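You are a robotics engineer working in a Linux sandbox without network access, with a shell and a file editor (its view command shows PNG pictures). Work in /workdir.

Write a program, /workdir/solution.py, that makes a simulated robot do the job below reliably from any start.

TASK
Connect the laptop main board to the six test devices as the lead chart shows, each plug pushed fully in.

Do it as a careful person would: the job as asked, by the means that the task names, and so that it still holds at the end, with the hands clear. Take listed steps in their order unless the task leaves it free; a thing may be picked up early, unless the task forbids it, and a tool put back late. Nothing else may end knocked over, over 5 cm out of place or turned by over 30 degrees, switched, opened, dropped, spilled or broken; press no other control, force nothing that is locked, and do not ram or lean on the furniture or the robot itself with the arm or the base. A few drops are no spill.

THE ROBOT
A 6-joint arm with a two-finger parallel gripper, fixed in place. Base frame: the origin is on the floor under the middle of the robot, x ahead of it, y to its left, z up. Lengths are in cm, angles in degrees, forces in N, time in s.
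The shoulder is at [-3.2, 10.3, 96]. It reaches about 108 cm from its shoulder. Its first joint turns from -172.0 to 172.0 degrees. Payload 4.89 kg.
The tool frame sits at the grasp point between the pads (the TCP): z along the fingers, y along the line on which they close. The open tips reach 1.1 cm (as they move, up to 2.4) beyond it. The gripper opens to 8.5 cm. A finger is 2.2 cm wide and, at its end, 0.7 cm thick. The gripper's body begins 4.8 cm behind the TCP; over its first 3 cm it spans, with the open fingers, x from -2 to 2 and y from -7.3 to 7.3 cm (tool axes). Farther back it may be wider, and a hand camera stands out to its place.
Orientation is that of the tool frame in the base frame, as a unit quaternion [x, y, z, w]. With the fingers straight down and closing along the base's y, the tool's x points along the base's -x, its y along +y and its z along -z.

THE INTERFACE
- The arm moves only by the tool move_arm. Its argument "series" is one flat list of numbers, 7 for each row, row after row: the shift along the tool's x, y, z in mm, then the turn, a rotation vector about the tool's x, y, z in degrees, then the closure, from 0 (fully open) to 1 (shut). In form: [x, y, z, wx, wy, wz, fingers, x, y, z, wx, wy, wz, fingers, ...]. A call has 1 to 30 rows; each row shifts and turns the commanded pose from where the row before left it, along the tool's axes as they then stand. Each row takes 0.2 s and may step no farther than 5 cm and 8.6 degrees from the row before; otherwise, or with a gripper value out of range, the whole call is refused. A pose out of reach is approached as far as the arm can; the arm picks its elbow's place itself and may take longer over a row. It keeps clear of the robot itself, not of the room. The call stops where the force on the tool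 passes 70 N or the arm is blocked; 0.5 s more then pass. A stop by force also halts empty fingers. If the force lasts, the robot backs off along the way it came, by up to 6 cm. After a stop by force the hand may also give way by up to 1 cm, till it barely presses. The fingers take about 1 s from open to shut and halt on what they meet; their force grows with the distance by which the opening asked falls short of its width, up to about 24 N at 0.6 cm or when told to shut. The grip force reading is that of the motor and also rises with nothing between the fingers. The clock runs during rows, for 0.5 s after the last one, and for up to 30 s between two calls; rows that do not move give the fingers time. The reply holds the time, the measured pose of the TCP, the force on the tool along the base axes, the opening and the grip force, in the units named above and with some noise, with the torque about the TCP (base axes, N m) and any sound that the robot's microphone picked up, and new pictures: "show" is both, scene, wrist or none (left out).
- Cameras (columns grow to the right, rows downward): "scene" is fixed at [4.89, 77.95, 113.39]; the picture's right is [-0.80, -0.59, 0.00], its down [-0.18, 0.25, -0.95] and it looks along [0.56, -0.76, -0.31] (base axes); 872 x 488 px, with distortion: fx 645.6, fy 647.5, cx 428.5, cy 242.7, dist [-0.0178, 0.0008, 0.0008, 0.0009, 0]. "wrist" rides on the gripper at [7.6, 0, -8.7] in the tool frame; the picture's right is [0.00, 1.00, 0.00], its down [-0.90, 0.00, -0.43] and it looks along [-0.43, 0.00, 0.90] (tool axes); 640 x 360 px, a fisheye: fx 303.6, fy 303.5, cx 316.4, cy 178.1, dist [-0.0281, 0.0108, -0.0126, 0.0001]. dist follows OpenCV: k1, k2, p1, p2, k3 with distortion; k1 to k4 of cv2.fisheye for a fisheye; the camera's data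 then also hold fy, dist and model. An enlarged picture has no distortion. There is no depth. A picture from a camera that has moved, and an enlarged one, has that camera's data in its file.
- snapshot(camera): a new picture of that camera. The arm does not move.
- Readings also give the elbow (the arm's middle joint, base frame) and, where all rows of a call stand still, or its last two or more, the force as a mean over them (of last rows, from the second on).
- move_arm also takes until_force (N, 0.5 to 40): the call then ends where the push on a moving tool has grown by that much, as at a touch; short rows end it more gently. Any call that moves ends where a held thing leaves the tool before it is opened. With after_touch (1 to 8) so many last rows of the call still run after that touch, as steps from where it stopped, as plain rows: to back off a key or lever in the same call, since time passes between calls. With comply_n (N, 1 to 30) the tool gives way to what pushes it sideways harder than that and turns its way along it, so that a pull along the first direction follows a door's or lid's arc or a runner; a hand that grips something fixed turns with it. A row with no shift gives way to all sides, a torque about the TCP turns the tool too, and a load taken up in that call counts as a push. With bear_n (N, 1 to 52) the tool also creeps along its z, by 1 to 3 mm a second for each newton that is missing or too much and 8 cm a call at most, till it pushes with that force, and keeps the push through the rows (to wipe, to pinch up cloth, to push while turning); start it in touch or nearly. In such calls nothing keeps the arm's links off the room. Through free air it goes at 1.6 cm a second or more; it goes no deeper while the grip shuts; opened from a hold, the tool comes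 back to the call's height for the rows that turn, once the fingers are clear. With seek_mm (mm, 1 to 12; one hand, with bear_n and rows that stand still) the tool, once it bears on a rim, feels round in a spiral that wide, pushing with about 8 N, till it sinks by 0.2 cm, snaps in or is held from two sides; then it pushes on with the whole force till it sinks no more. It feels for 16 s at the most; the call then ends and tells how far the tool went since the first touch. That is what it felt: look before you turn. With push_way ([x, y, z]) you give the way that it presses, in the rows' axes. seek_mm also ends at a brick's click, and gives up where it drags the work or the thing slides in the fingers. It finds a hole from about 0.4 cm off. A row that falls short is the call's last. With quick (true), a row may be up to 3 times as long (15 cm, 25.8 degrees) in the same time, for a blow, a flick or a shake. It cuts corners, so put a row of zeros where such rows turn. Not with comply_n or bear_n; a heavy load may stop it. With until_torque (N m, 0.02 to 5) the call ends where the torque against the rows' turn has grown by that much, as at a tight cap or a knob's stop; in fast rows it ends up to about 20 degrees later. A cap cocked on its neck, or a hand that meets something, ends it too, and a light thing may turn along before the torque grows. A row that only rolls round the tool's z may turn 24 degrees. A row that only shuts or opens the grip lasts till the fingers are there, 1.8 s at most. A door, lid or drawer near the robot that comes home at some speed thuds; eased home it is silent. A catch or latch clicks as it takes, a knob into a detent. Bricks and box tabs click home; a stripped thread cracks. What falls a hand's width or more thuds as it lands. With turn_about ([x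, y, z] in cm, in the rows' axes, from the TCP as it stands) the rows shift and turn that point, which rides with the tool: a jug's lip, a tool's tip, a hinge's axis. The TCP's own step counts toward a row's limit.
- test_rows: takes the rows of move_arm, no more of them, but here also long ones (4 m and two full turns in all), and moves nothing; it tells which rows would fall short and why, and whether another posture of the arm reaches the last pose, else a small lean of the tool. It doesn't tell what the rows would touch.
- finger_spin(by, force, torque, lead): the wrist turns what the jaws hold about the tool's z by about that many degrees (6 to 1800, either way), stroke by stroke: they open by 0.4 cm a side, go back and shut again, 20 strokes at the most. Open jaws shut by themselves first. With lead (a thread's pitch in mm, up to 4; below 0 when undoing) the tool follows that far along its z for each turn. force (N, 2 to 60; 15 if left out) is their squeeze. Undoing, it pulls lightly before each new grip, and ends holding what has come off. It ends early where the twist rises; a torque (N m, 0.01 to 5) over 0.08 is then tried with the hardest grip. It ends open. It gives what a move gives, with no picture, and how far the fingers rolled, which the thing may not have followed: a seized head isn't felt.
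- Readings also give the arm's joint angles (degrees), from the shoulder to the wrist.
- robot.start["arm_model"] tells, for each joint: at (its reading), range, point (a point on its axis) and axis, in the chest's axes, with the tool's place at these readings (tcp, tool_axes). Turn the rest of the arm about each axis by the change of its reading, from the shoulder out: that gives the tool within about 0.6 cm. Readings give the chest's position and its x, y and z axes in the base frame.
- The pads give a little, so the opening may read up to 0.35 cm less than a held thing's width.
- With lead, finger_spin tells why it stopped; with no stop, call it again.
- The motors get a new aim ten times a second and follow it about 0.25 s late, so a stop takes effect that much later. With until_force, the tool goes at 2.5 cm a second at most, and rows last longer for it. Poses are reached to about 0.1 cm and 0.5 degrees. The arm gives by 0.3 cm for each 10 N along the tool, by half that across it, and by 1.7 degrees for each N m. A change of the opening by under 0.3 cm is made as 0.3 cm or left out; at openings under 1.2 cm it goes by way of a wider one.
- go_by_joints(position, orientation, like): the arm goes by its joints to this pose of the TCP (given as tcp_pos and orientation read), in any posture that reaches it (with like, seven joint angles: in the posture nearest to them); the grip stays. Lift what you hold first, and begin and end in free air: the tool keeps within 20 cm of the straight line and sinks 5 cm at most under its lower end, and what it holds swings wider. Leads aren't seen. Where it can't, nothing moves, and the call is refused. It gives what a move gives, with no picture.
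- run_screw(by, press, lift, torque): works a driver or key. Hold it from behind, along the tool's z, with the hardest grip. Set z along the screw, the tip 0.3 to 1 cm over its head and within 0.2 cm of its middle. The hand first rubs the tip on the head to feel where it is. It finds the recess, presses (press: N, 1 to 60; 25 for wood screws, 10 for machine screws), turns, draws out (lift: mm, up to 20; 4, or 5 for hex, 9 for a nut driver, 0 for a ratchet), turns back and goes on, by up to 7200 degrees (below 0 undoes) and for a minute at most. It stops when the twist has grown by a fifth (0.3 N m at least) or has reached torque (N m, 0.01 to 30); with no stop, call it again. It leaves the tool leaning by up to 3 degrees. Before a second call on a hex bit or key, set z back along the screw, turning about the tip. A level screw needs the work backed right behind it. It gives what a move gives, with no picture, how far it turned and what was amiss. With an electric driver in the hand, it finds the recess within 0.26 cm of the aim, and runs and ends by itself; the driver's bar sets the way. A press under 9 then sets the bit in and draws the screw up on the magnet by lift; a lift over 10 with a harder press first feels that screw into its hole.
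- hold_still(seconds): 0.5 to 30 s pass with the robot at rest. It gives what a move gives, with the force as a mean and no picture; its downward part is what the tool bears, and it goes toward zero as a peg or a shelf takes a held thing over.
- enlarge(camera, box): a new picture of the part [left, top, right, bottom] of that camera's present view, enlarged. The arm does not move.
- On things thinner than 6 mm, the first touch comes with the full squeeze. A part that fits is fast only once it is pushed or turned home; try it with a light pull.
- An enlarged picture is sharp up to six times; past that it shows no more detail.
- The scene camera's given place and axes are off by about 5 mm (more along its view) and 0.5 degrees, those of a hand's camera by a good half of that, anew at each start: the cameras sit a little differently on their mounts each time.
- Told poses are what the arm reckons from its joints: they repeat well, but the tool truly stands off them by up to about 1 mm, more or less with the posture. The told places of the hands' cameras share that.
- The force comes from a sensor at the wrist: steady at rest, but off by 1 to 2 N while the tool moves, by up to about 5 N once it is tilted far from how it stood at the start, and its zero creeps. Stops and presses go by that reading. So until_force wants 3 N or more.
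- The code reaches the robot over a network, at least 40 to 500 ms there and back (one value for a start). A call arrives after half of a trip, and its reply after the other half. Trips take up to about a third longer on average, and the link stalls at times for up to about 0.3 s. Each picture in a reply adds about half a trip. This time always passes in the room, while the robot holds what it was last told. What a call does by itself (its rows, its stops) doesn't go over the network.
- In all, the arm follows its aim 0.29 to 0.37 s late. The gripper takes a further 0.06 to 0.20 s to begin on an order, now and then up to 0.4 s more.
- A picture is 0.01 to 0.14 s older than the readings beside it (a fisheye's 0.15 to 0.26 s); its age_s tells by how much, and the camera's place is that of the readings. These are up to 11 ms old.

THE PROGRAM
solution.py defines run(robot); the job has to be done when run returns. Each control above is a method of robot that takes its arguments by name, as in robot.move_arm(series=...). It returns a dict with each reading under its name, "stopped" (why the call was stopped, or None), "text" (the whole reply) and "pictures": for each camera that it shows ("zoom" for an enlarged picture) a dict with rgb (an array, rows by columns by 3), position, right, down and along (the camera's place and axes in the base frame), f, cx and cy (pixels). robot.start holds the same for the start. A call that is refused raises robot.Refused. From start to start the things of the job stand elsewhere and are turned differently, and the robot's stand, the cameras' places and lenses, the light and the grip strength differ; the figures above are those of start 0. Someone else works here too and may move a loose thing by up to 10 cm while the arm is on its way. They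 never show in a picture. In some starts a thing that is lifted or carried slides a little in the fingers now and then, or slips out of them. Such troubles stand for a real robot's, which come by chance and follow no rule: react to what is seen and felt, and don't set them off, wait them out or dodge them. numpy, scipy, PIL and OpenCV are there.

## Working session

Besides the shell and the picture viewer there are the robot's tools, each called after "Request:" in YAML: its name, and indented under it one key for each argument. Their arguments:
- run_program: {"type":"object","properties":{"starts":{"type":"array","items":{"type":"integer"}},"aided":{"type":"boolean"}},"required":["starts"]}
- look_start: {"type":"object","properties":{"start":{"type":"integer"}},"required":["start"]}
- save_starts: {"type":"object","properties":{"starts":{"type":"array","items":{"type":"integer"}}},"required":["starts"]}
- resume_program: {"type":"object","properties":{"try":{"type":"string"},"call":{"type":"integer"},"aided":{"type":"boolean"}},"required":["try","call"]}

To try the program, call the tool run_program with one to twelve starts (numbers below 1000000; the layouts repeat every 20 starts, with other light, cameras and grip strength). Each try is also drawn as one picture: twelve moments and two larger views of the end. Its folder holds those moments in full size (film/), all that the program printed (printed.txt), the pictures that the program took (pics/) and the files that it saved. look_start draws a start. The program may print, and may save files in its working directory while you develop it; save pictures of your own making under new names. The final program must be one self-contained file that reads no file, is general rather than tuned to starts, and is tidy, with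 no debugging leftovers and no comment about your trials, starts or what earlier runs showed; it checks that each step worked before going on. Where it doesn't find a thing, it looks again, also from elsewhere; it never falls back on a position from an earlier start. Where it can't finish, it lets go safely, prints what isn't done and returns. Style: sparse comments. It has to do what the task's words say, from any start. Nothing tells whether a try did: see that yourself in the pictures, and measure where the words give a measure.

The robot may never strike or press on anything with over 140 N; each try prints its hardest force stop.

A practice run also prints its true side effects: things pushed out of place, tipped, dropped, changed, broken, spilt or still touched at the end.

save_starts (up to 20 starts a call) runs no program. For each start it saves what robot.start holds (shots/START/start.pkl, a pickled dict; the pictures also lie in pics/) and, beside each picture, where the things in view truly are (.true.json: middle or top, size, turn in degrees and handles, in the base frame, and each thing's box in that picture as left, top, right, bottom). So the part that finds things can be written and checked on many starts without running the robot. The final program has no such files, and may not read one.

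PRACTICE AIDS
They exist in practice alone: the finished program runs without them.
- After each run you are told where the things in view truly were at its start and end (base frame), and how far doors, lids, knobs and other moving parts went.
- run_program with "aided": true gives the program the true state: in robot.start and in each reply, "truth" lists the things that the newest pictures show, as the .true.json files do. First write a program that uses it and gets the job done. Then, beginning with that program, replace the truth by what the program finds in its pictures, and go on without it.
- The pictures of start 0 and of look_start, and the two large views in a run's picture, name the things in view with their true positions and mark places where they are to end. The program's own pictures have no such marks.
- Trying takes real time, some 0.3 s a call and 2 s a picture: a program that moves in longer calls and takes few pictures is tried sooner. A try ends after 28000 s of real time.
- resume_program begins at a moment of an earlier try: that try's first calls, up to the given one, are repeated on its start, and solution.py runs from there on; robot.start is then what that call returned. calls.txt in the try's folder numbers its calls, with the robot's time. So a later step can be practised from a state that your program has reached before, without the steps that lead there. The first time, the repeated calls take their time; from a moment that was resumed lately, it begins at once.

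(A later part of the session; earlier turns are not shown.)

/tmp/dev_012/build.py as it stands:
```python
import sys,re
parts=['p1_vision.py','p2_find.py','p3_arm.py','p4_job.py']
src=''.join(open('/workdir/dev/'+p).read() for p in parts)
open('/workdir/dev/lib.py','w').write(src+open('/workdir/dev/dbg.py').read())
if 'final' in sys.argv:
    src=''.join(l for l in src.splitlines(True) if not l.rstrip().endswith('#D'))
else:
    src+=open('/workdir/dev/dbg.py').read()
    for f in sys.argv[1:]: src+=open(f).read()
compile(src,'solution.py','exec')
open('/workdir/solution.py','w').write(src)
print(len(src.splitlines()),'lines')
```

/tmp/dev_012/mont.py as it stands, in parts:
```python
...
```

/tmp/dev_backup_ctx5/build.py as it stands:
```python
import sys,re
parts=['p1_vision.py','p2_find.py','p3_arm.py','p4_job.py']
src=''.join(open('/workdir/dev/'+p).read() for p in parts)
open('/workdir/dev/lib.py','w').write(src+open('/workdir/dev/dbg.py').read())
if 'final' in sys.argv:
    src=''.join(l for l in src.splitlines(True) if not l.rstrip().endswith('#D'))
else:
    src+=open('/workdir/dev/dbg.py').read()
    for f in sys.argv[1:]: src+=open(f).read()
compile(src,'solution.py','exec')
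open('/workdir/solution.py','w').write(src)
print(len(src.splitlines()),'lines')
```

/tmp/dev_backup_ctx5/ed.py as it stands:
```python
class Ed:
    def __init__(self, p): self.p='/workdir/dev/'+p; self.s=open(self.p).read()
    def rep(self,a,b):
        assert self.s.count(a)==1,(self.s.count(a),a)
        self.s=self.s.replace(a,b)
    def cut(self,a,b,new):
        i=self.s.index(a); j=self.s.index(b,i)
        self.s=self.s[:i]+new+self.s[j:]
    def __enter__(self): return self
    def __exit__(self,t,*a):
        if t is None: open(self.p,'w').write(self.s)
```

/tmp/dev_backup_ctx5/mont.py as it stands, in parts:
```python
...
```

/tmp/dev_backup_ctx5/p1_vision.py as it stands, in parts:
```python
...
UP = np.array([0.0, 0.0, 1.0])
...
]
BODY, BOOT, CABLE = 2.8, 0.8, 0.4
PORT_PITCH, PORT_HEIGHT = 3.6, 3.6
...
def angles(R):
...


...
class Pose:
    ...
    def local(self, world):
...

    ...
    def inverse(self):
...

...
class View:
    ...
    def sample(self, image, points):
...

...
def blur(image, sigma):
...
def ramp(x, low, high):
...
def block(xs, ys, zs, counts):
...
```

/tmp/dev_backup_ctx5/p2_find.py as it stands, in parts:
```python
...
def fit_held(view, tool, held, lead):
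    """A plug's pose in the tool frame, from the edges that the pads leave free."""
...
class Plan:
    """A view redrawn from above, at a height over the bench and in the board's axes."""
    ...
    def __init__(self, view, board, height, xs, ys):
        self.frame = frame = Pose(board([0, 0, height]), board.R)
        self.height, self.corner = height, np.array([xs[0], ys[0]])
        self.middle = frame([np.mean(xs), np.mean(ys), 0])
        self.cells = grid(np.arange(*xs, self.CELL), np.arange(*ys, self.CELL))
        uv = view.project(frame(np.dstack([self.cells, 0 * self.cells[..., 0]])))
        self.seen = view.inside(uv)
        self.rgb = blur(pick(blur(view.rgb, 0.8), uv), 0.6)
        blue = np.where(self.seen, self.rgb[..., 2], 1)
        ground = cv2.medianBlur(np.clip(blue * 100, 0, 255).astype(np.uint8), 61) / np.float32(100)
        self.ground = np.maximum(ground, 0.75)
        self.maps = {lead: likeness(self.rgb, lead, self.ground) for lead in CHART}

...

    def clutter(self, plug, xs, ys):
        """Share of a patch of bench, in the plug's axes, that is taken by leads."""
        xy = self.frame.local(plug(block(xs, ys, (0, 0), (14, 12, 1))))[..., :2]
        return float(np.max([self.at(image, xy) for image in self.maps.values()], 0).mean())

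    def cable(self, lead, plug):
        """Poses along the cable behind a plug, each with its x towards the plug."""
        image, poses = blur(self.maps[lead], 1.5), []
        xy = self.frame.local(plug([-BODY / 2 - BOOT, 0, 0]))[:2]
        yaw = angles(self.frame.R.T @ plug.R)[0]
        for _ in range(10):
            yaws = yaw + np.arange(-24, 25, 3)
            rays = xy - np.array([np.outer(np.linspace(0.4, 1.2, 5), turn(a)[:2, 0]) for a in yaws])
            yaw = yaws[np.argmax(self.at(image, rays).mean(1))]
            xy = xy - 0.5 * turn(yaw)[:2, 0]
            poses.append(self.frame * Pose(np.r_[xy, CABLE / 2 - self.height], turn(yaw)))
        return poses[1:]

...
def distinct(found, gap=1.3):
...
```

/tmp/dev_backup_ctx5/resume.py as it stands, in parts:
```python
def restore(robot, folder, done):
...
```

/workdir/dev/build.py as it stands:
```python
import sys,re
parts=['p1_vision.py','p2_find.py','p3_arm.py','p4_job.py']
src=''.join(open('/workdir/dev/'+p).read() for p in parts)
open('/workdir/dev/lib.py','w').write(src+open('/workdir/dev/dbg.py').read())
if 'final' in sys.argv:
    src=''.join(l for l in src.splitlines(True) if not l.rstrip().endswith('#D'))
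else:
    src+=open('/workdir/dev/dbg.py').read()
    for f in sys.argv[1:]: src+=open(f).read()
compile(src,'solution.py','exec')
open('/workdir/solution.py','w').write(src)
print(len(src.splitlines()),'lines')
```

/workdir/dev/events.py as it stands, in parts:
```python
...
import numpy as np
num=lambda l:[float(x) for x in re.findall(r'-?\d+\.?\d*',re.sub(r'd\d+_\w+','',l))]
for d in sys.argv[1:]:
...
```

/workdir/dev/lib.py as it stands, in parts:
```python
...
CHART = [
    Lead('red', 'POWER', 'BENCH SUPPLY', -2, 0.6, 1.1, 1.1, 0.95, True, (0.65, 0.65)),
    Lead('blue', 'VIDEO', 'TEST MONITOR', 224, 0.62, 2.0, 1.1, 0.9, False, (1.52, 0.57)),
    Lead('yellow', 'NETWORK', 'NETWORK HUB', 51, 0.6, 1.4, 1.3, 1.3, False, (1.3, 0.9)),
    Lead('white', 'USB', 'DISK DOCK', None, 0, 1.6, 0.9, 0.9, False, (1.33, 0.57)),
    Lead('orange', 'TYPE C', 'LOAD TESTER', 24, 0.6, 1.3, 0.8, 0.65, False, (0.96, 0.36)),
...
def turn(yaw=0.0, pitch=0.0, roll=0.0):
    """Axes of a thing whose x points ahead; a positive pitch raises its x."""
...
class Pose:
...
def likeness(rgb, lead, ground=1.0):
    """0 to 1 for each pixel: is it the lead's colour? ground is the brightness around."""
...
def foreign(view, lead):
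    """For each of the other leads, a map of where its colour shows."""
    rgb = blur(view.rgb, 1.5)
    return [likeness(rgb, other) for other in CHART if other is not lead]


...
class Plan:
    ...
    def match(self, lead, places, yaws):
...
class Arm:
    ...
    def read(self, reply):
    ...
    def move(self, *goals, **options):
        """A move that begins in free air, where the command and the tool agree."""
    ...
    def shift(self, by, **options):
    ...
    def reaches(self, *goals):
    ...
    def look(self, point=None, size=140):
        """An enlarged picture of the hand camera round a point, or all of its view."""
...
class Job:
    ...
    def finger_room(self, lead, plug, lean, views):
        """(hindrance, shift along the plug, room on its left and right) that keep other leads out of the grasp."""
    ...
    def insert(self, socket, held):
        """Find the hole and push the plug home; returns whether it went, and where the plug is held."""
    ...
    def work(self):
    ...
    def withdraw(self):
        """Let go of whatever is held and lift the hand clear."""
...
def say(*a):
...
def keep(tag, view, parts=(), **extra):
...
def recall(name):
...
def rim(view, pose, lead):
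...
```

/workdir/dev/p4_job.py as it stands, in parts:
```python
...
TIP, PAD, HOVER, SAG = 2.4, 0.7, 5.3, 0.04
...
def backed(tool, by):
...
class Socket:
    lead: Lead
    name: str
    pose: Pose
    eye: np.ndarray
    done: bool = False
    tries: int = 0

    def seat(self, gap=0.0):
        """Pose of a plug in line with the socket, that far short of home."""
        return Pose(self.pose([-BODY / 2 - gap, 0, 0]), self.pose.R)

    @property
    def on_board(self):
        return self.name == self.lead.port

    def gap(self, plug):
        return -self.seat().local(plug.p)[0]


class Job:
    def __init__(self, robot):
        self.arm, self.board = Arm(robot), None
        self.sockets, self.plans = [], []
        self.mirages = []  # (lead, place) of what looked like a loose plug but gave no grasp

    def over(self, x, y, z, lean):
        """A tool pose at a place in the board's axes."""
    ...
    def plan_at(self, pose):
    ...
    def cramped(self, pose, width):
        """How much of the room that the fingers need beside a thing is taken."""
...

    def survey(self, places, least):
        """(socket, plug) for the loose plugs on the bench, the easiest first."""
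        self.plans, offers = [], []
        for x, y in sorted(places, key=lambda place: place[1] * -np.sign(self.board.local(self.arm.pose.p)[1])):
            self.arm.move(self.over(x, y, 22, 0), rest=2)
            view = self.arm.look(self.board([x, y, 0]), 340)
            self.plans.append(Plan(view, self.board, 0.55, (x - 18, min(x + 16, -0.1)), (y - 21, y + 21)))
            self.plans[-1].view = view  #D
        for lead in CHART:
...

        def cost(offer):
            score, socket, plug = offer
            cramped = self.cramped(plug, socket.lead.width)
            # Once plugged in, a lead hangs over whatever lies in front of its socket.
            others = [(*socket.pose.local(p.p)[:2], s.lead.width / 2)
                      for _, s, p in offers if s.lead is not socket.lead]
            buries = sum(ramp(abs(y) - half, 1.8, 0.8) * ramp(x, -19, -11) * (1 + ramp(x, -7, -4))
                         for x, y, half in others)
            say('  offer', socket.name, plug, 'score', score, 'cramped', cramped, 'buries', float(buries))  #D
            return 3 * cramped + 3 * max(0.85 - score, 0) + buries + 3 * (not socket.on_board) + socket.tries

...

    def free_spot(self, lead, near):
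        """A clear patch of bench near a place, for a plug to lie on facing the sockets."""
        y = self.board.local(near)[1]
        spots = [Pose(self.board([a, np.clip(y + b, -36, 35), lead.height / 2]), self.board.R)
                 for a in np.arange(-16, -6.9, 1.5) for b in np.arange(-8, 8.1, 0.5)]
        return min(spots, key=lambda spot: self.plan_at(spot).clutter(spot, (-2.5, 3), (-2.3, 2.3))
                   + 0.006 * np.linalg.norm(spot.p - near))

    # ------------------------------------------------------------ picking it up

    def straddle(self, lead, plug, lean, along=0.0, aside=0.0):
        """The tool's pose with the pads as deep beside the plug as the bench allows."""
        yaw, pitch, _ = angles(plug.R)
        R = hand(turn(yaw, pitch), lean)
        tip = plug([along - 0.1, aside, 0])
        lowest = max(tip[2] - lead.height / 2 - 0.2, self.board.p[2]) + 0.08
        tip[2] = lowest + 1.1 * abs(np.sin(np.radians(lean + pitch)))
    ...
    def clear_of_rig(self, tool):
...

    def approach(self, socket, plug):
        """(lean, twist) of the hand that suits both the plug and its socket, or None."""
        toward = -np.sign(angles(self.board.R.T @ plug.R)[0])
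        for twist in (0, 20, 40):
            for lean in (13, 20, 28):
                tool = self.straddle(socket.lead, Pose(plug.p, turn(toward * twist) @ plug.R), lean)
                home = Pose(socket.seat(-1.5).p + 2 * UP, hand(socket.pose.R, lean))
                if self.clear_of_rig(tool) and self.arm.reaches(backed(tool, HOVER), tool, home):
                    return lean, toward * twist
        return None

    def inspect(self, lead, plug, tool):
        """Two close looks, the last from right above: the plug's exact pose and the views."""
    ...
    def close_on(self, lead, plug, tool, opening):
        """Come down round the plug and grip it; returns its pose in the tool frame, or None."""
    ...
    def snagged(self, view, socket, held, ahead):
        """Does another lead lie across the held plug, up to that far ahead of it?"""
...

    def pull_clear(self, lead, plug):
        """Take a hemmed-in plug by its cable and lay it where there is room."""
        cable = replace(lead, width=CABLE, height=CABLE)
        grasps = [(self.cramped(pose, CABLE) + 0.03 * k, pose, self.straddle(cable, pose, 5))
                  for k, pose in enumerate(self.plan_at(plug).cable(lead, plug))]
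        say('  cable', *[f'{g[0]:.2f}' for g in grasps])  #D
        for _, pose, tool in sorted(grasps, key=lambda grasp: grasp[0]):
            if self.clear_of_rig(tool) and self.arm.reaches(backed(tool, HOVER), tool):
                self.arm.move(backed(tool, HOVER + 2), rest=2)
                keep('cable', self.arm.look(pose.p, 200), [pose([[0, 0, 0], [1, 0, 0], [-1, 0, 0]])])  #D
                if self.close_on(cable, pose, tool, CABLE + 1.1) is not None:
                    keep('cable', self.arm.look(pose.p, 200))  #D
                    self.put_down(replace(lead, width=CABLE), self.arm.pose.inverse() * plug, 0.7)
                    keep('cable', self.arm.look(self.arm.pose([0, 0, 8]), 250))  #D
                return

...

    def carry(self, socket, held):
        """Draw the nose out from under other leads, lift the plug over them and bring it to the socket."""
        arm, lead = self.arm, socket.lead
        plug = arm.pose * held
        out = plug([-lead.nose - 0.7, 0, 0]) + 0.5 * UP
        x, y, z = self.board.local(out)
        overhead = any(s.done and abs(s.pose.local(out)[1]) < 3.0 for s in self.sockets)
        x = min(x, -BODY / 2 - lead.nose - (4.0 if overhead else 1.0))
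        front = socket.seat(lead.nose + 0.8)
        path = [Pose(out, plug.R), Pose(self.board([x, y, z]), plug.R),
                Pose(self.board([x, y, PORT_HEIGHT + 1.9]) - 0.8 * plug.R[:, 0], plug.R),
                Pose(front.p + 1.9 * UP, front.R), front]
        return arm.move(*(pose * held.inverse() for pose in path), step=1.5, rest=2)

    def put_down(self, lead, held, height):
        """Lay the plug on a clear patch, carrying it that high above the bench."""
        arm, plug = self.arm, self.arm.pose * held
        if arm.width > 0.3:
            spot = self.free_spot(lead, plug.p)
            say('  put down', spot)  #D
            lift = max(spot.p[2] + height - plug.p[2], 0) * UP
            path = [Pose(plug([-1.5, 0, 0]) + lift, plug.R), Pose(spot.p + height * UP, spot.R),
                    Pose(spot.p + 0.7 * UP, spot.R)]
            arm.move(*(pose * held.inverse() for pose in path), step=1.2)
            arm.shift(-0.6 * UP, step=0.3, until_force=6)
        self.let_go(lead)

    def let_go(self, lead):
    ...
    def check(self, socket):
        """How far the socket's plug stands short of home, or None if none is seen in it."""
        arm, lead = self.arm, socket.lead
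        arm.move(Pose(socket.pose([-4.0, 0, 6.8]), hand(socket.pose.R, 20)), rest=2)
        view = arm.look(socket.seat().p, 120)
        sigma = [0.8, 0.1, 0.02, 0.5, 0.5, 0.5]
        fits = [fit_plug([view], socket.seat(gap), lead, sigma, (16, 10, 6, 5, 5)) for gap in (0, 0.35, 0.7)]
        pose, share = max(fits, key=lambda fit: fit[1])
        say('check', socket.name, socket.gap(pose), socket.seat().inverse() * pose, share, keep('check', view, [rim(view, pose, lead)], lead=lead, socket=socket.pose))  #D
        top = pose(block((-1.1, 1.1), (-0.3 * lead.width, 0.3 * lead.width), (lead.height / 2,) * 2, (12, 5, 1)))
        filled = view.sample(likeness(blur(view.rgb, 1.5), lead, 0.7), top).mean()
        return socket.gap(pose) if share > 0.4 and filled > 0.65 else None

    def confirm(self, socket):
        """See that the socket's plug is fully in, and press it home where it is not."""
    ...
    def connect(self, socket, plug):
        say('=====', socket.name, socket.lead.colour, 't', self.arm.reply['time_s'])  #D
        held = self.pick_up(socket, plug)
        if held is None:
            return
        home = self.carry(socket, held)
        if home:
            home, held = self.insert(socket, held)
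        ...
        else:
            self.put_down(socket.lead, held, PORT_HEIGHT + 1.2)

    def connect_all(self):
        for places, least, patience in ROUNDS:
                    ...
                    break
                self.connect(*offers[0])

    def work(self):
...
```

```bash
cd /workdir && R=runs/025_start500013; grep "=====" $R/log.txt; awk '/===== NETWORK HUB/{f=1} f' $R/log.txt | grep -v "    push\|^check.* 0.9\|^check.* 1.00 d" | cut -c1-150 | head -90
```

```text
===== POWER red t 44.10
===== VIDEO blue t 91.10
===== AUDIO green t 134.90
===== TYPE C orange t 183.80
===== NETWORK yellow t 227.30
===== USB white t 272.60
===== USB white t 303.30
===== BENCH SUPPLY red t 350.20
===== TEST MONITOR blue t 395.50
===== DISK DOCK white t 442.80
===== LOAD TESTER orange t 487.20
===== TEST SPEAKER green t 531.70
===== NETWORK HUB yellow t 585.90
===== NETWORK HUB yellow t 603.80
===== NETWORK HUB yellow t 636.80
===== USB white t 708.70
===== NETWORK yellow t 752.50
===== NETWORK HUB yellow t 585.90
  approach (13, np.float64(-0.0))
inspect [75.41 17.54 74.69][21.9 -0.   0. ] -> [75.18 17.45 74.69][20.2 -1.7 -0.9] 1.00 d111_look d112_look
  room [0.13 0.   0.5  0.25] [0.   0.18 0.   0.1  0.   0.24 0.   0.17]
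STOP stopped in row 4: the force on the tool changed by as much as was asked; the commanded pose now lies on the row's line, as far along as the tool 
  down [-0.49 -0.12  1.52] [-5.3 -0.1  4.3] 2.37
d113_plan d114_plan d115_plan
  offer NETWORK HUB [75.41 17.44 74.59][17.9 -0.   0. ] score 0.96 cramped 0.16 buries 0.00
===== NETWORK HUB yellow t 603.80
  approach (13, np.float64(-0.0))
inspect [75.31 17.49 74.69][19.9 -0.   0. ] -> [75.19 17.47 74.65][20.3 -1.2 -0.3] 1.00 d116_look d117_look
  room [0.16 0.   0.5  0.25] [0.   0.18 0.   0.13 0.   0.28 0.   0.17]
STOP stopped in row 4: the force on the tool changed by as much as was asked; the commanded pose now lies on the row's line, as far along as the tool 
  down [-0.14 -0.    0.59] [0.3 1.3 2.2] 2.39
  cable 0.36 0.38 0.37 0.34 0.33 0.31 0.36 0.35 0.39
  down [0.07 0.06 0.01] [0.8 0.5 0.9] 1.48
  grip 0.31 35.70 [0.97 0.94 0.99]
  put down [70.51 19.95 74.69][-0.1 -0.   0. ]
d121_plan d122_plan d123_plan
  offer NETWORK HUB [73.61 20.9  74.59][21.9 -0.   0. ] score 0.97 cramped 0.15 buries 0.00
===== NETWORK HUB yellow t 636.80
  approach (13, np.float64(-0.0))
inspect [73.51 20.95 74.69][19.9 -0.   0. ] -> [73.39 20.89 74.69][19.9 -1.3 -0.5] 1.00 d124_look d125_look
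  room [0.07 0.   0.25 0.25] [0.12 0.05 0.   0.02 0.13 0.16 0.02 0.09]
  down [-0.01  0.05 -0.03] [ 0.6 -0.1  2. ] 1.92
  grip 1.40 36.00 [0.26 0.4  1.83]
  at grip [ 0.09  0.05 -0.09][ 0.1  1.8 -0. ] 1.00 d126_grip
  snagged? 0.00
  in hand [ 0.1  -0.02 -0.06][ 0.1  1.9 -0.1] 1.00 d127_hand
  snagged? 0.00
    relaxed [-1.47  0.94 -1.41] 0.03
check USB 0.72 [-0.72 -0.01 -0.  ][ 0.2 -0.  -0. ] 0.46 d134_check
check NETWORK 0.54 [-0.54 -0.03 -0.  ][-0.   0.   0.1] 0.11 d135_check
check VIDEO 0.06 [-0.06 -0.03 -0.01][-0.2  0.2 -0.1] 0.85 d136_check
check BENCH SUPPLY -0.06 [ 0.06  0.   -0.  ][-0.1  0.1 -0. ] 0.65 d138_check
d141_plan d142_plan d143_plan
  offer NETWORK [72.81 49.1  74.59][-0.1 -0.   0. ] score 0.93 cramped 0.23 buries 0.71
  offer USB [69.65 17.1  74.59][ 9.9 -0.   0. ] score 0.90 cramped 0.00 buries 0.00
===== USB white t 708.70
  approach (13, np.float64(-0.0))
inspect [69.75 17.2  74.49][ 9.9 -0.   0. ] -> [69.76 17.24 74.45][ 9.7 -0.3 -0.2] 1.00 d144_look d145_look
  room [0.  0.  0.5 0.5] [0. 0. 0. 0. 0. 0. 0. 0.]
  down [-0.08  0.02 -0.  ] [1.  0.9 0.7] 2.68
  grip 1.61 35.50 [1.06 0.6  1.06]
  at grip [ 0.09  0.02 -0.06][ 0.1  1.2 -0. ] 1.00 d146_grip
  snagged? 0.00
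  in hand [ 0.07 -0.   -0.03][ 0.1  0.8 -0.1] 1.00 d147_hand
  snagged? 0.01
    relaxed [-0.61  0.37 -0.94] -0.00
d149_plan d150_plan d151_plan
  offer NETWORK [72.91 49.2  74.59][ 1.9 -0.   0. ] score 0.92 cramped 0.24 buries 0.00
===== NETWORK yellow t 752.50
  approach (13, np.float64(-0.0))
inspect [73.51 49.2  74.69][-0.1 -0.   0. ] -> [73.   49.13 74.73][ 0.4 -2.1 -1.3] 0.87 d152_look d153_look
  room [0.  0.  0.5 0.5] [0. 0. 0. 0. 0. 0. 0. 0.]
  down [0.04 0.   0.23] [2.6 0.4 5.9] 2.29
  grip 1.40 36.10 [2.8  1.79 6.54]
  at grip [-0.05  0.02  0.1 ][ 0.1  1.1 -0.1] 0.76 d154_grip
  snagged? 0.00
  in hand [ 0.11  0.   -0.04][0.  3.1 0. ] 1.00 d155_hand
  snagged? 0.00
    relaxed [-0.58  0.07 -0.56] 0.01
check VIDEO 0.08 [-0.08  0.   -0.  ][-0.2  0.3 -0.1] 0.85 d164_check
check BENCH SUPPLY -0.06 [ 0.06 -0.03 -0.  ][-0.1  0.  -0. ] 0.65 d166_check
  down [-0.   -0.02  0.07] [1.4 0.7 0.2] 2.39
  grip 1.40 35.60 [1.16 1.02 0.16]
    relaxed [ 0.23  0.63 -2.28] 0.05
```

```bash
cd /workdir && R=runs/025_start500013; S=runs/025_start511133; grep -B12 "===== NETWORK yellow" $R/log.txt | head -14 | cut -c1-140;  python3 dev/mont.py v/a.png 4 400 $R/d047_plan.jpg $R/d055_plan.jpg $R/d058_look.jpg $R/d059_grip.jpg $R/d061_plan.jpg $R/d064_look.jpg $R/d065_grip.jpg $R/d069_plan.jpg $S/d058_look.jpg $S/d061_plan.jpg $S/d064_look.jpg $S/d067_plan.jpg
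```

```text
    push [-0.02  0.02] -0.01 [-17.34  -1.24   1.24] True 1.27
    relaxed [-0.98 -0.03 -0.79] -0.01
check TYPE C -0.05 [ 0.05 -0.02 -0.02][-0.1 -0.2 -0. ] 0.95 d045_check
d046_plan d047_plan d048_plan
  offer BENCH SUPPLY [73.29 36.9  74.59][31.9 -0.   0. ] score 0.94 cramped 0.00 buries 0.00
  offer TEST MONITOR [72.1  42.9  74.59][-0.1 -0.   0. ] score 0.97 cramped 0.00 buries 0.00
  offer NETWORK [74.15 16.5  74.59][-0.1 -0.   0. ] score 0.97 cramped 0.01 buries 0.59
  offer NETWORK HUB [73.16 49.2  74.59][ 3.9 -0.   0. ] score 0.96 cramped 0.00 buries 0.00
  offer DISK DOCK [ 67.35 -15.34  74.59][ 1.9 -0.   0. ] score 0.86 cramped 0.00 buries 0.00
  offer USB [64.76 18.81 74.59][11.9 -0.   0. ] score 0.94 cramped 0.00 buries 1.71
  offer LOAD TESTER [64.02 -7.59 74.59][-22.1  -0.    0. ] score 0.97 cramped 0.00 buries 0.00
  offer TEST SPEAKER [69.92 -3.2  74.59][-54.1  -0.    0. ] score 0.95 cramped 0.00 buries 0.00
===== NETWORK yellow t 227.30
--
```

View /workdir/v/a.png

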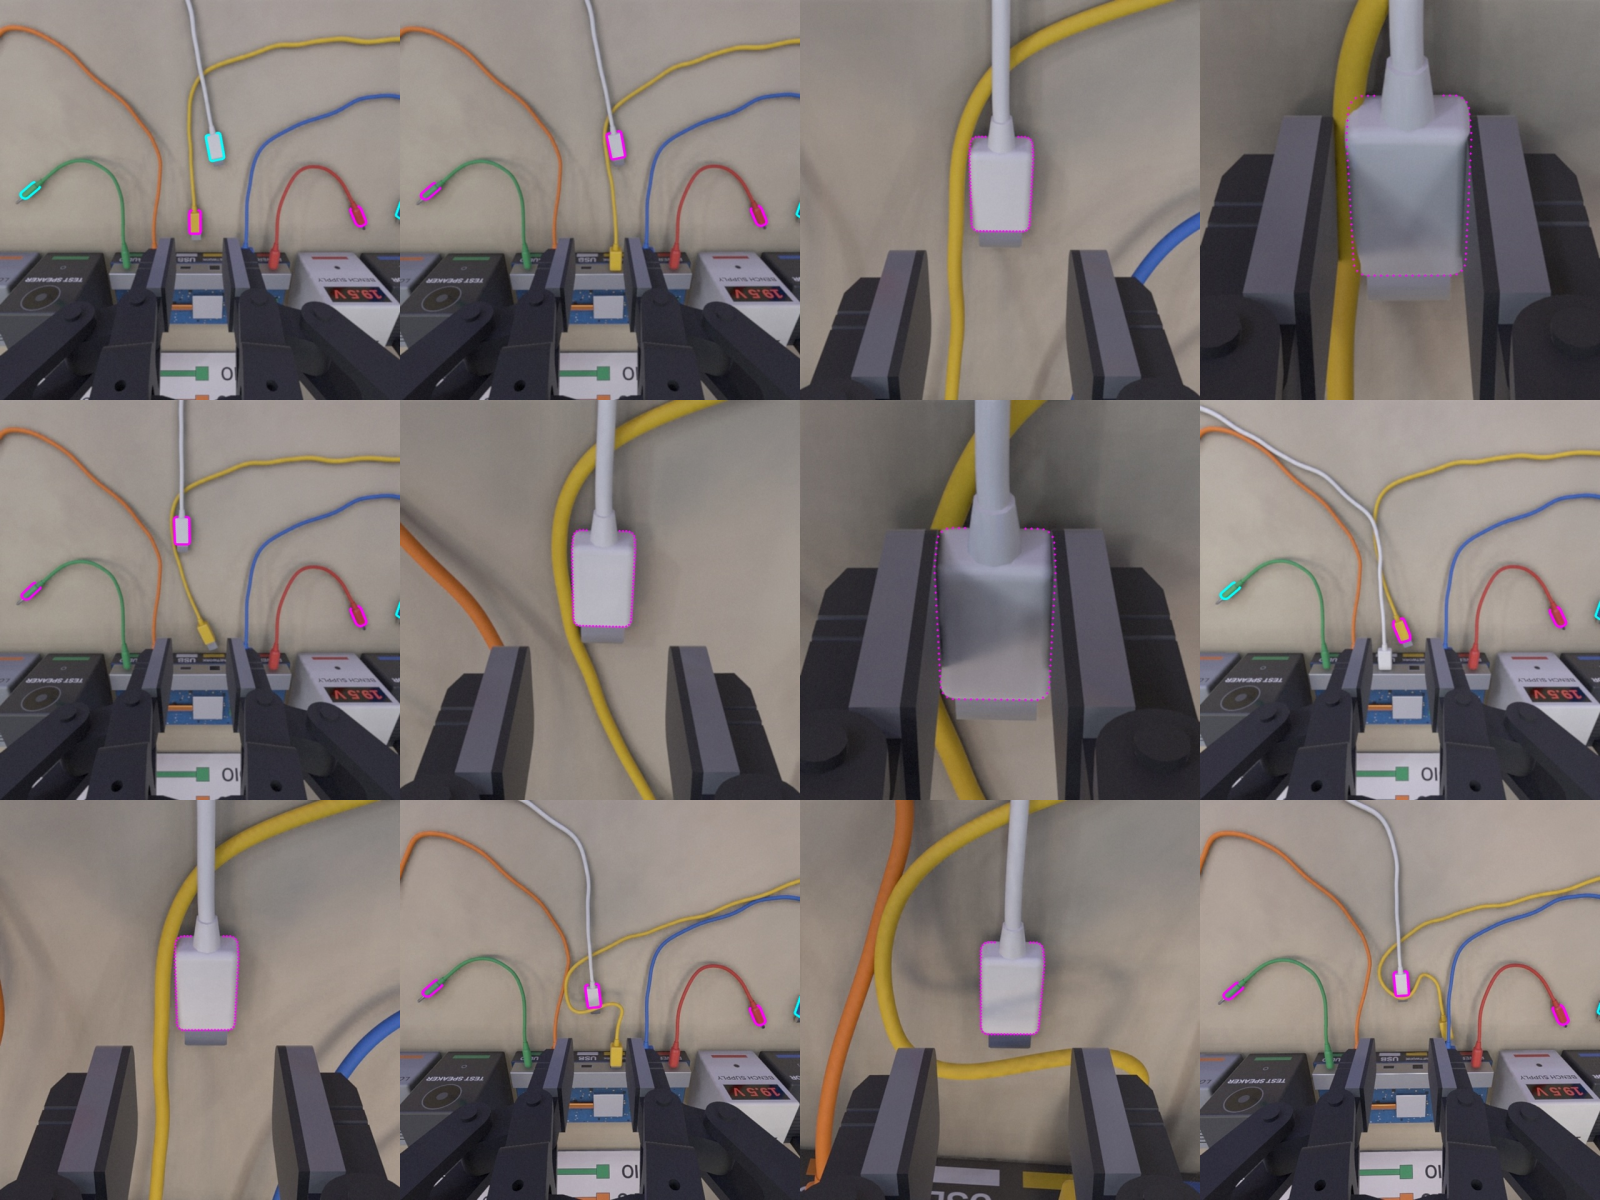

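```bash
cd /workdir && cat > /tmp/e.py <<'E'
import sys; sys.path.insert(0,'dev')
from ed import Ed
with Ed('p2_find.py') as e:
    e.rep('''    return [likeness(rgb, other) for other in CHART if other is not lead]''',
'''    ground = max(1.0, np.percentile(rgb[..., 2], 80))
    return [likeness(rgb, other, ground) for other in CHART if other is not lead]''')
E
python3 /tmp/e.py && python3 dev/build.py && cat > /tmp/hd.py <<'E'
import sys,glob,re; sys.path.insert(0,'dev')
import lib
from lib import *
lib.say=lambda *a:None
from multiprocessing import Pool
num=lambda l:[float(x) for x in re.findall(r'-?\d+\.?\d*',re.sub(r'd\d+_\w+','',l))]
jobs=[]
for d in sorted(glob.glob('runs/01[679]_*')+glob.glob('runs/02[245]_*')):
    L=open(d+'/log.txt').read().splitlines()
    blocks=[];cur=None
    for l in L:
        if l.startswith('====='): cur=[l]; blocks.append(cur)
        elif cur is not None and 'offer' not in l: cur.append(l)
    for b in blocks:
        r=[num(l)[0] for l in b if l.startswith('  room')]
        if r and r[0]>0.08: jobs.append((d,b,r[0]))
def one(j):
    d,b,old=j
    ins=next(l for l in b if l.startswith('inspect')); n=num(ins)
    vs=[recall(f'{d}/{x}.pkl') for x in re.findall(r'd\d+_look',ins)]
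    job=Job.__new__(Job); job.board=vs[0][1]['board']; lead=vs[0][1]['lead']
    plug=Pose(np.array(n[6:9]),turn(*n[9:12]))
    h=job.finger_room(lead,plug,13,[v for v,_ in vs])[0]
    w=[num(l)[0] for l in b if l.startswith('  grip')]
    g=[num(l)[6] for l in b if 'at grip' in l]
    ok=any('push' in l and 'True' in l for l in b)
    return h,f"{d[5:]} {b[0][6:26]:20s} old {old:.2f} dw {(w[0]-lead.width if w else np.nan):.2f} share {g} ok {ok} {'cable' if any('  cable' in l for l in b) else ''}"
with Pool(2) as p: R=p.map(one,jobs)
print(len(R))
for h,s in sorted(R,reverse=True):
    if h>0.12 or 'False' in s: print(f'{h:.2f}',s)
E
python3 /tmp/hd.py
```

```text
1145 lines
68
1.47 025_start544407 TEST MONITOR blue t  old 1.48 dw nan share [] ok False cable
1.07 025_start511133 USB white t 302.80   old 1.18 dw -0.01 share [0.64] ok False 
1.00 025_start522209 VIDEO blue t 365.90  old 1.01 dw 0.00 share [1.0] ok True 
1.00 025_start511133 USB white t 608.00   old 1.04 dw -1.28 share [] ok False cable
0.74 025_start511133 USB white t 636.30   old 0.72 dw -0.01 share [0.93] ok True 
0.73 025_start544407 TEST MONITOR blue t  old 0.74 dw -1.69 share [] ok False cable
0.73 022_start4513 USB white t 317.30   old 0.74 dw 0.01 share [0.87] ok False 
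0.67 025_start500013 USB white t 272.60   old 0.68 dw 0.12 share [0.77] ok False 
0.67 022_start4513 USB white t 288.60   old 0.67 dw 0.04 share [0.52] ok False 
0.66 025_start511133 USB white t 271.20   old 0.68 dw 0.08 share [0.78] ok False 
0.66 017_start53 USB white t 297.20   old 0.67 dw 0.04 share [0.71] ok False 
0.65 024_start31013 USB white t 296.90   old 0.66 dw 0.12 share [0.41] ok False 
0.64 024_start330033 USB white t 295.30   old 0.66 dw 0.08 share [0.32] ok False 
0.59 017_start56 VIDEO blue t 306.70  old 0.59 dw 0.01 share [0.93] ok True 
0.59 024_start53016 VIDEO blue t 290.60  old 0.59 dw 0.00 share [0.92] ok True 
0.56 025_start500013 USB white t 303.30   old 0.56 dw 0.01 share [1.0] ok True 
0.56 022_start6716 VIDEO blue t 301.20  old 0.56 dw -0.01 share [1.0] ok True 
0.55 025_start544407 LOAD TESTER orange t old 0.54 dw nan share [] ok False 
0.54 024_start75009 VIDEO blue t 407.90  old 0.54 dw 0.03 share [1.0] ok True 
0.51 025_start544407 LOAD TESTER orange t old 0.58 dw nan share [] ok False 
0.44 017_start53 USB white t 326.70   old 0.44 dw 0.13 share [0.37] ok False 
0.42 024_start86015 VIDEO blue t 104.30  old 0.34 dw 0.00 share [1.0] ok True 
0.39 022_start4513 USB white t 662.40   old 0.43 dw 0.01 share [0.96] ok True 
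0.34 024_start330033 USB white t 325.80   old 0.35 dw 0.05 share [0.48] ok False 
0.27 016_start34 USB white t 281.90   old 0.26 dw 0.01 share [0.37] ok False 
0.26 022_start4513 USB white t 343.80   old 0.26 dw 0.01 share [0.78] ok False 
0.18 025_start544407 POWER red t 975.40   old 0.22 dw 0.02 share [1.0] ok True 
0.18 017_start94 USB white t 282.90   old 0.18 dw 0.01 share [0.96] ok True 
0.18 025_start544407 NETWORK HUB yellow t old 0.18 dw 0.00 share [0.72] ok True 
0.18 025_start533314 USB white t 307.80   old 0.18 dw 0.01 share [0.68] ok True 
0.18 024_start42014 USB white t 274.50   old 0.18 dw 0.01 share [1.0] ok True 
0.18 022_start9034 USB white t 264.10   old 0.20 dw 0.01 share [0.6] ok False 
0.18 019_start114 USB white t 306.40   old 0.18 dw 0.00 share [0.7] ok True 
0.18 017_start74 USB white t 295.40   old 0.18 dw 0.00 share [0.97] ok True 
0.17 025_start544407 BENCH SUPPLY red t 7 old 0.14 dw -0.01 share [0.8] ok True 
0.16 025_start500013 NETWORK HUB yellow t old 0.16 dw -1.09 share [] ok False cable
0.15 022_start1200 TYPE C orange t 185. old 0.14 dw -0.01 share [1.0] ok True 
0.13 017_start57 USB white t 250.80   old 0.12 dw -0.02 share [1.0] ok True 
0.13 025_start500013 NETWORK HUB yellow t old 0.13 dw nan share [] ok False 
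0.12 016_start23 TYPE C orange t 135. old 0.12 dw -0.01 share [0.94] ok True 
0.09 022_start7817 USB white t 301.90   old 0.09 dw 0.00 share [1.0] ok False 
0.09 024_start75009 VIDEO blue t 271.90  old 0.10 dw 0.03 share [0.36] ok False 
0.00 025_start544407 POWER red t 48.60    old 1.04 dw -0.74 share [] ok False cable
0.00 025_start544407 LOAD TESTER orange t old 0.86 dw -0.94 share [] ok False cable
0.00 025_start544407 BENCH SUPPLY red t 4 old 1.20 dw -0.79 share [] ok False cable
0.00 025_start544407 AUDIO green t 279.50 old 0.74 dw -0.54 share [] ok False cable
0.00 024_start31013 LOAD TESTER orange t old 1.40 dw -0.99 share [] ok False cable
0.00 024_start108007 LOAD TESTER orange t old 0.72 dw -1.00 share [] ok False cable
0.00 024_start108007 AUDIO green t 331.20 old 0.23 dw 0.01 share [1.0] ok False 
0.00 022_start10142 LOAD TESTER orange t old 0.94 dw -0.77 share [] ok False cable
```

```bash
cd /workdir && cat > /tmp/bu.py <<'E'
import sys,glob,re
for d in sorted(glob.glob('runs/01[679]_*')+glob.glob('runs/02[245]_*'),key=lambda d:int(d.split('start')[1])%20):
    L=open(d+'/log.txt').read().splitlines(); offers={}
    for l in L:
        if 'offer' in l:
            m=re.match(r'\s*offer (.*?) \[',l); offers[m.group(1)]=l
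        if l.startswith('====='):
            o=offers[' '.join(l.split()[1:-3])]; b=float(o.split()[-1])
            if b>0.1: print(int(d.split('start')[1])%20,d[5:],l[6:],o.split('score')[1])
E
python3 /tmp/bu.py
```

```text
1 019_start101 USB white t 274.90  0.93 cramped 0.00 buries 0.13
1 025_start555501 USB white t 295.10  0.90 cramped 0.00 buries 0.13
3 019_start103 NETWORK yellow t 272.20  0.97 cramped 0.00 buries 0.49
3 016_start23 NETWORK yellow t 231.80  0.97 cramped 0.00 buries 0.48
3 025_start566603 NETWORK yellow t 234.80  0.97 cramped 0.00 buries 0.52
6 025_start588806 POWER red t 275.90  0.94 cramped 0.00 buries 0.16
6 022_start11246 POWER red t 262.40  0.94 cramped 0.00 buries 0.11
7 016_start27 TYPE C orange t 267.00  0.95 cramped 0.00 buries 0.52
7 019_start107 TYPE C orange t 252.10  0.96 cramped 0.00 buries 0.60
7 025_start544407 TYPE C orange t 230.50  0.95 cramped 0.00 buries 0.58
7 024_start108007 TYPE C orange t 279.30  0.96 cramped 0.00 buries 0.55
9 025_start522209 POWER red t 304.60  0.95 cramped 0.00 buries 0.79
13 017_start53 NETWORK yellow t 247.40  0.97 cramped 0.01 buries 0.58
13 024_start31013 NETWORK yellow t 248.40  0.97 cramped 0.01 buries 0.57
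13 025_start511133 NETWORK yellow t 226.90  0.97 cramped 0.00 buries 0.58
13 024_start330033 NETWORK yellow t 243.40  0.97 cramped 0.01 buries 0.59
13 022_start4513 NETWORK yellow t 240.80  0.97 cramped 0.01 buries 0.59
13 025_start500013 NETWORK yellow t 227.30  0.97 cramped 0.01 buries 0.59
15 017_start55 NETWORK yellow t 258.60  0.97 cramped 0.00 buries 0.16
15 022_start5615 NETWORK yellow t 233.60  0.97 cramped 0.00 buries 0.13
16 017_start56 POWER red t 258.00  0.94 cramped 0.00 buries 0.15
16 022_start6716 POWER red t 254.60  0.94 cramped 0.00 buries 0.13
16 024_start53016 POWER red t 245.50  0.95 cramped 0.00 buries 0.12
17 017_start57 NETWORK yellow t 200.50  0.99 cramped 0.00 buries 0.22
17 024_start64017 NETWORK yellow t 187.30  0.99 cramped 0.00 buries 0.20
17 022_start7817 NETWORK yellow t 241.30  0.98 cramped 0.00 buries 0.22
19 017_start59 USB white t 245.90  0.82 cramped 0.00 buries 0.17
19 024_start219019 USB white t 229.80  0.88 cramped 0.00 buries 0.13
19 022_start8919 USB white t 217.60  0.88 cramped 0.00 buries 0.21
```

```bash
cd /workdir && cat > /tmp/e.py <<'E'
import sys; sys.path.insert(0,'dev')
from ed import Ed
with Ed('p1_vision.py') as e:
    e.rep('BODY, BOOT, CABLE = 2.8, 0.8, 0.4','BODY, BOOT, CABLE = 2.8, 0.8, 0.36')
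with Ed('p2_find.py') as e:
    e.rep('''        self.height, self.corner = height, np.array([xs[0], ys[0]])
''','''        self.height, self.corner, self.eye = height, np.array([xs[0], ys[0]]), view.origin
''')
    e.rep('''    def clutter(self, plug, xs, ys):''','''    def behind(self, point):
        """Where a point in the air shows in the plan."""
        sight = point - self.eye
        return point + sight * (self.frame.p[2] - point[2]) / sight[2]

    def clutter(self, plug, xs, ys):''')
    e.rep('''        for _ in range(10):
            yaws = yaw''','''        for _ in range(13):
            yaws = yaw''')
with Ed('p4_job.py') as e:
    e.rep('''    done: bool = False
''','''    filled: bool = False
    done: bool = False
''')
    e.rep('''        return -self.seat().local(plug.p)[0]
''','''        return -self.seat().local(plug.p)[0]

    def buries(self, lead, plug):
        """How badly this socket's lead, once in, hangs over a plug on the bench."""
        x, y, _ = self.pose.local(plug.p)
        lane = ramp(abs(y) - lead.width / 2, 1.8, 0.8)
        return 0 if lead is self.lead else lane * ramp(x, -19, -11) * (1 + ramp(x, -7, -4))
''')
    e.cut('    def survey(self, places, least):','        def cost(offer):','''    def look_down(self, x, y):
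        self.arm.move(self.over(x, y, 22, 0), rest=2)
        view = self.arm.look(self.board([x, y, 0]), 340)
        plan = Plan(view, self.board, 0.55, (x - 18, min(x + 16, -0.1)), (y - 21, y + 21)); plan.view = view; return plan  #D
        return Plan(view, self.board, 0.55, (x - 18, min(x + 16, -0.1)), (y - 21, y + 21))

    def loose_plugs(self, lead, least):
        found = []
        for plan in self.plans:
            mirages = [place for other, place in self.mirages if other is lead]
            mirages += [plan.behind(s.seat(BODY / 2 + BOOT).p) for s in self.sockets if s.lead is lead and s.filled]
            found += [(score - 0.003 * np.linalg.norm(plug.p - plan.middle), plug) for score, plug in plan.plugs(lead)
                      if score > least and all(np.linalg.norm(plug.p - place) > 1.5 for place in mirages)]
        return distinct(found)

    def survey(self, places, least):
        """(socket, plug) for the loose plugs on the bench, the easiest first."""
        side, offers = np.sign(self.board.local(self.arm.pose.p)[1]), []
        self.plans = [self.look_down(x, y) for x, y in sorted(places, key=lambda place: -side * place[1])]
        for lead in CHART:
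            ends = sorted((s for s in self.sockets if s.lead is lead), key=lambda s: s.pose.p[1])
            plugs = [] if all(s.done for s in ends) else self.loose_plugs(lead, least)
            for socket in ends:
                if socket.done and len(plugs) > 1:
                    say('  recheck', socket.name, *[f[0] for f in plugs])  #D
                    self.confirm(socket)
            free = [s for s in ends if not s.done]
            plugs = sorted(plugs[:len(free)], key=lambda f: f[1].p[1])
            if len(plugs) == len(free):
                offers += [(score, socket, plug) for socket, (score, plug) in zip(free, plugs)]
            else:
                offers += [(score - 1, min(free, key=lambda s: abs(s.pose.p[1] - plug.p[1])), plug)
                           for score, plug in plugs]

''')
    e.cut('            # Once plugged in, a lead hangs','            say(\'  offer\'','''            buries = sum(socket.buries(s.lead, p) for _, s, p in offers)
''')
    e.cut('    def free_spot(self, lead, near):','    # ------------------------------------------------------------ picking it up','''    def free_spot(self, socket, near):
        """A clear patch of bench near a place, for the socket's plug to lie on facing it."""
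        lead, y = socket.lead, self.board.local(near)[1]
        spots = [Pose(self.board([a, np.clip(y + b, -36, 35), lead.height / 2]), self.board.R)
                 for a in np.arange(-16, -6.9, 1.5) for b in np.arange(-8, 8.1, 0.5)]
        return min(spots, key=lambda spot: self.plan_at(spot).clutter(spot, (-2.5, 3), (-2.3, 2.3))
                   + 0.12 * sum(s.buries(lead, spot) for s in self.sockets)
                   + 0.006 * np.linalg.norm(spot.p - near) + 0.004 * abs(socket.pose.local(spot.p)[1]))

''')
    e.rep('''    def approach(self, socket, plug):''','''    def can_grasp(self, tool, opening):
        """Can the open fingers come down there, clear of the rig and of the plugs that are in?"""
        for socket in self.sockets:
            y, z = socket.lead.width / 2, socket.lead.height / 2
            body = tool.local(socket.seat()(block((-BODY / 2 - 0.4, BODY / 2), (-y, y), (-z, z), (8, 4, 2))))
            if socket.filled and np.all(np.abs(body[..., :2]) < [1.2, opening / 2 + PAD + 0.1], -1).any():
                return False
        return self.clear_of_rig(tool)

    def approach(self, socket, plug):''')
    e.cut('    def pull_clear(self, lead, plug):','    def carry(self, socket, held):','''    def pull_clear(self, socket, plug):
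        """Take a hemmed-in plug by its cable and lay it where there is room."""
        arm, cable = self.arm, replace(socket.lead, width=CABLE, height=CABLE)
        self.plans = [self.look_down(-13, np.clip(self.board.local(plug.p)[1], -34, 34))]
        grasps = [(self.cramped(pose, CABLE) + 0.03 * k, pose, self.straddle(cable, pose, 5))
                  for k, pose in enumerate(self.plans[0].cable(socket.lead, plug))]
        say('  cable', *[f'{g[0]:.2f}' for g in grasps], keep('cable', self.plans[0].view, [[g[1].p for g in grasps]]))  #D
        for _, pose, tool in sorted(grasps, key=lambda grasp: grasp[0]):
            if self.can_grasp(tool, CABLE + 1.1) and arm.reaches(backed(tool, HOVER), tool):
                arm.move(backed(tool, HOVER + 2), rest=2)
                keep('cable', self.arm.look(pose.p, 200), [pose([[0, 0, 0], [1, 0, 0], [-1, 0, 0]])])  #D
                if self.close_on(cable, pose, tool, CABLE + 1.1) is not None:
                    keep('cable', self.arm.look(pose.p, 200))  #D
                    self.put_down(socket, arm.pose.inverse() * plug, 0.7)
                    keep('cable', self.arm.look(self.arm.pose([0, 0, 8]), 250))  #D
                return

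    def pick_up(self, socket, rough):
        """Grip the plug so that it can be plugged in; returns its pose in the tool frame, or None."""
        arm, lead = self.arm, socket.lead
        way = self.approach(socket, rough)
        say('  approach', way)  #D
        lean, twist = way or (28, -angles(self.board.R.T @ rough.R)[0])
        arm.closure = 1 - (lead.width + 1.0) / 8.5
        plug, views = self.inspect(lead, rough, self.straddle(lead, Pose(rough.p, turn(twist) @ rough.R), lean))
        if plug is None:
            return None
        for other in self.sockets:
            if other.lead is lead and np.linalg.norm(other.seat().p - plug.p) < 1.2:
                self.mirages.append((lead, rough.p))
                self.confirm(other)
                return None
        socket.tries += 1
        hindrance, along, left, right = (0, 0, 1.3, 1.3) if twist else self.finger_room(lead, plug, lean, views)
        tool = self.straddle(lead, Pose(plug.p, turn(twist) @ plug.R), lean, along, (left - right) / 2)
        opening, held = lead.width + left + right, None
        if way and self.can_grasp(tool, opening) and (hindrance < 0.6 or socket.tries % 3 == 0):
            held = self.close_on(lead, plug, tool, opening)
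        if held is not None and not twist and self.fouled(socket, held):
            self.let_go(lead)
            held = None
        if held is None:
            self.pull_clear(socket, plug)
        elif twist:
            self.put_down(socket, held, 0.7)
        return None if twist else held

''')
    e.rep('''    def pull_clear(self, socket, plug):''','''    def fouled(self, socket, held):
        """Is another lead caught in the grasp?"""
        arm, lead = self.arm, socket.lead
        view = arm.look(arm.pose(held.p), 120)
        seen, share = fit_held(view, arm.pose, held, lead)  #D
        say('  at grip', held.inverse() * seen, share, keep('grip', view, [rim(view, arm.pose * seen, lead)], lead=lead, tool=arm.pose, held=held))  #D
        askew = not lead.round and socket.tries < 4 and fit_held(view, arm.pose, held, lead)[1] < 0.5
        return askew or abs(arm.width - lead.width) > 0.075 or self.snagged(view, socket, held, 0)

    def pull_clear(self, socket, plug):''')
    e.rep('''    def put_down(self, lead, held, height):''','''    def put_down(self, socket, held, height):''')
    e.rep('''        if arm.width > 0.3:
            spot = self.free_spot(lead, plug.p)''','''        if arm.width > 0.12:
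            spot = self.free_spot(socket, plug.p)''')
    e.rep('''            arm.shift(-0.6 * UP, step=0.3, until_force=6)
        self.let_go(lead)''','''            arm.shift(-0.6 * UP, step=0.3, until_force=6)
        self.let_go(socket.lead)''')
    e.rep('''            self.put_down(socket.lead, held, PORT_HEIGHT + 1.2)''','''            self.put_down(socket, held, PORT_HEIGHT + 1.2)''')
    e.rep('''        filled = view.sample(likeness(blur(view.rgb, 1.5), lead, 0.7), top).mean()
        return socket.gap(pose) if share > 0.4 and filled > 0.65 else None
''','''        socket.filled = view.sample(likeness(blur(view.rgb, 1.5), lead, 0.7), top).mean() > 0.65
        if not socket.filled:
            return None
        # A plug that is there but fits no outline sits askew.
        return socket.gap(pose) if share > 0.4 else 0.35
''')
    e.rep('''                self.connect(*offers[0])
''','''                buried = [(s, plug) for s, plug in offers if not s.tries and offers[0][0].buries(s.lead, plug) > 0.4]
                if buried:
                    self.move_aside(*buried[0])
                else:
                    self.connect(*offers[0])
''')
    e.rep('''    def connect_all(self):''','''    def move_aside(self, socket, plug):
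        say('=====', socket.name, socket.lead.colour, 't', self.arm.reply['time_s'])  #D
        say('  put down aside')  #D
        held = self.pick_up(socket, plug)
        if held is not None:
            self.put_down(socket, held, 0.7)

    def connect_all(self):''')
E
python3 /tmp/e.py && python3 dev/build.py && grep -n "put_down\|pull_clear\|free_spot" dev/p4_job.py; grep -n "t=\|^ *[0-9]*" runs/025_start544407/calls.txt | sed -n '1,3p' | cut -c1-200
```

```text
1191 lines
192:    def free_spot(self, socket, near):
319:    def pull_clear(self, socket, plug):
332:                    self.put_down(socket, arm.pose.inverse() * plug, 0.7)
361:            self.pull_clear(socket, plug)
363:            self.put_down(socket, held, 0.7)
380:    def put_down(self, socket, held, height):
384:            spot = self.free_spot(socket, plug.p)
510:            self.put_down(socket, held, PORT_HEIGHT + 1.2)
517:            self.put_down(socket, held, 0.7)
1:1 2.6 s move_arm
2:2 2.7 s enlarge
3:3 7.0 s move_arm
```

```bash
cd /workdir && awk '$2>648 && $2<661' runs/025_start544407/calls.txt | cut -c1-60; tail -3 runs/025_start544407/calls.txt
cat > /tmp/r4.py <<'E'


def run(robot):
    left = ('LOAD TESTER', 'TEST MONITOR', 'BENCH SUPPLY') if robot.start['time_s'] < 700 else ()
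    job = restore(robot, '025_start544407', lambda n: n not in left)
    for s in job.sockets:
        s.filled = s.done
        s.pose.p[2] = job.board.p[2] + PORT_HEIGHT
    job.find_board = job.find_mount = job.find_ports = job.find_devices = lambda: None
    job.work()
    job.withdraw()
    print([(s.name, s.done, s.tries) for s in job.sockets])
E
python3 dev/build.py dev/resume.py /tmp/r4.py
```

```text
461 649.4 s move_arm
462 651.1 s move_arm
463 651.2 s enlarge
464 653.7 s move_arm
465 653.8 s enlarge
466 656.5 s move_arm
467 656.7 s enlarge
468 659.5 s move_arm
469 659.6 s enlarge
470 660.6 s test_rows
800 1130.0 s enlarge
801 1131.9 s move_arm
802 1134.7 s move_arm
1222 lines
```

Request:
resume_program:
  try: "025_start544407"
  call: 462

```text
start 544407: the program ran to its end; ended at 1354 s after 454 calls; force stops 0; side effects: none; picture: runs/026_start544407/film.png
truly, at the start (base frame, cm): red test lead middle [59.6, 20.7, 74.3]; red plug middle [66.4, 17.5, 74.5], turned -83.0 degrees; red plug middle [65.4, 25.4, 74.5], turned -83.0 degrees; blue test lead middle [57.1, 23.1, 74.2]; blue plug middle [67.1, 12.7, 74.5], turned -91.0 degrees; blue plug middle [67.6, 33.0, 74.5], turned -91.0 degrees; yellow test lead middle [51.1, 25.4, 74.2]; yellow plug middle [65.4, 9.3, 74.6], turned -89.0 degrees; yellow plug middle [65.0, 41.9, 74.6], turned -89.0 degrees; white test lead middle [53.9, -8.0, 74.2]; white plug middle [70.8, 5.3, 74.4], turned -95.0 degrees; white plug middle [65.0, -26.7, 74.4], turned -101.0 degrees; orange test lead middle [55.9, -9.0, 74.2]; orange plug middle [68.1, -1.4, 74.4], turned -104.0 degrees; orange plug middle [63.5, -21.2, 74.4], turned -103.0 degrees; green test lead middle [54.4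, -1.4, 74.5]
truly, at the end (base frame, cm): red test lead middle [69.7, 18.4, 77.1]; red plug middle [72.7, 24.2, 77.5], turned -90.0 degrees; red plug middle [72.7, 16.2, 77.6], turned -90.0 degrees; blue test lead middle [62.6, 22.7, 75.5]; blue plug middle [72.6, 12.6, 77.6], turned -90.0 degrees; blue plug middle [72.7, 32.9, 77.6], turned -90.0 degrees; yellow test lead middle [58.8, 24.9, 75.1]; yellow plug middle [72.9, 9.0, 77.6], turned -90.0 degrees; yellow plug middle [72.9, 41.6, 77.6], turned -90.0 degrees; white test lead middle [58.9, -10.5, 75.2]; white plug middle [72.7, 5.4, 77.6], turned -90.0 degrees; white plug middle [72.6, -27.3, 77.5], turned -90.0 degrees; orange test lead middle [64.2, -9.2, 76.3]; orange plug middle [72.5, 1.8, 77.6], turned -90.0 degrees; orange plug middle [72.5, -18.5, 77.6], turned -90.0 degrees; green test lead middle [66.4, -5.9, 77.0]
[('POWER', np.True_, 3), ('VIDEO', np.True_, 0), ('NETWORK', np.True_, 0), ('USB', np.True_, 2), ('TYPE C', np.True_, 0), ('AUDIO', np.True_, 0), ('DISK DOCK', np.True_, 0), ('LOAD TESTER', np.True_, 2), ('TEST SPEAKER', np.True_, 0), ('BENCH SUPPLY', np.True_, 1), ('TEST MONITOR', np.True_, 1), ('NETWORK HUB', np.True_, 0)]
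```

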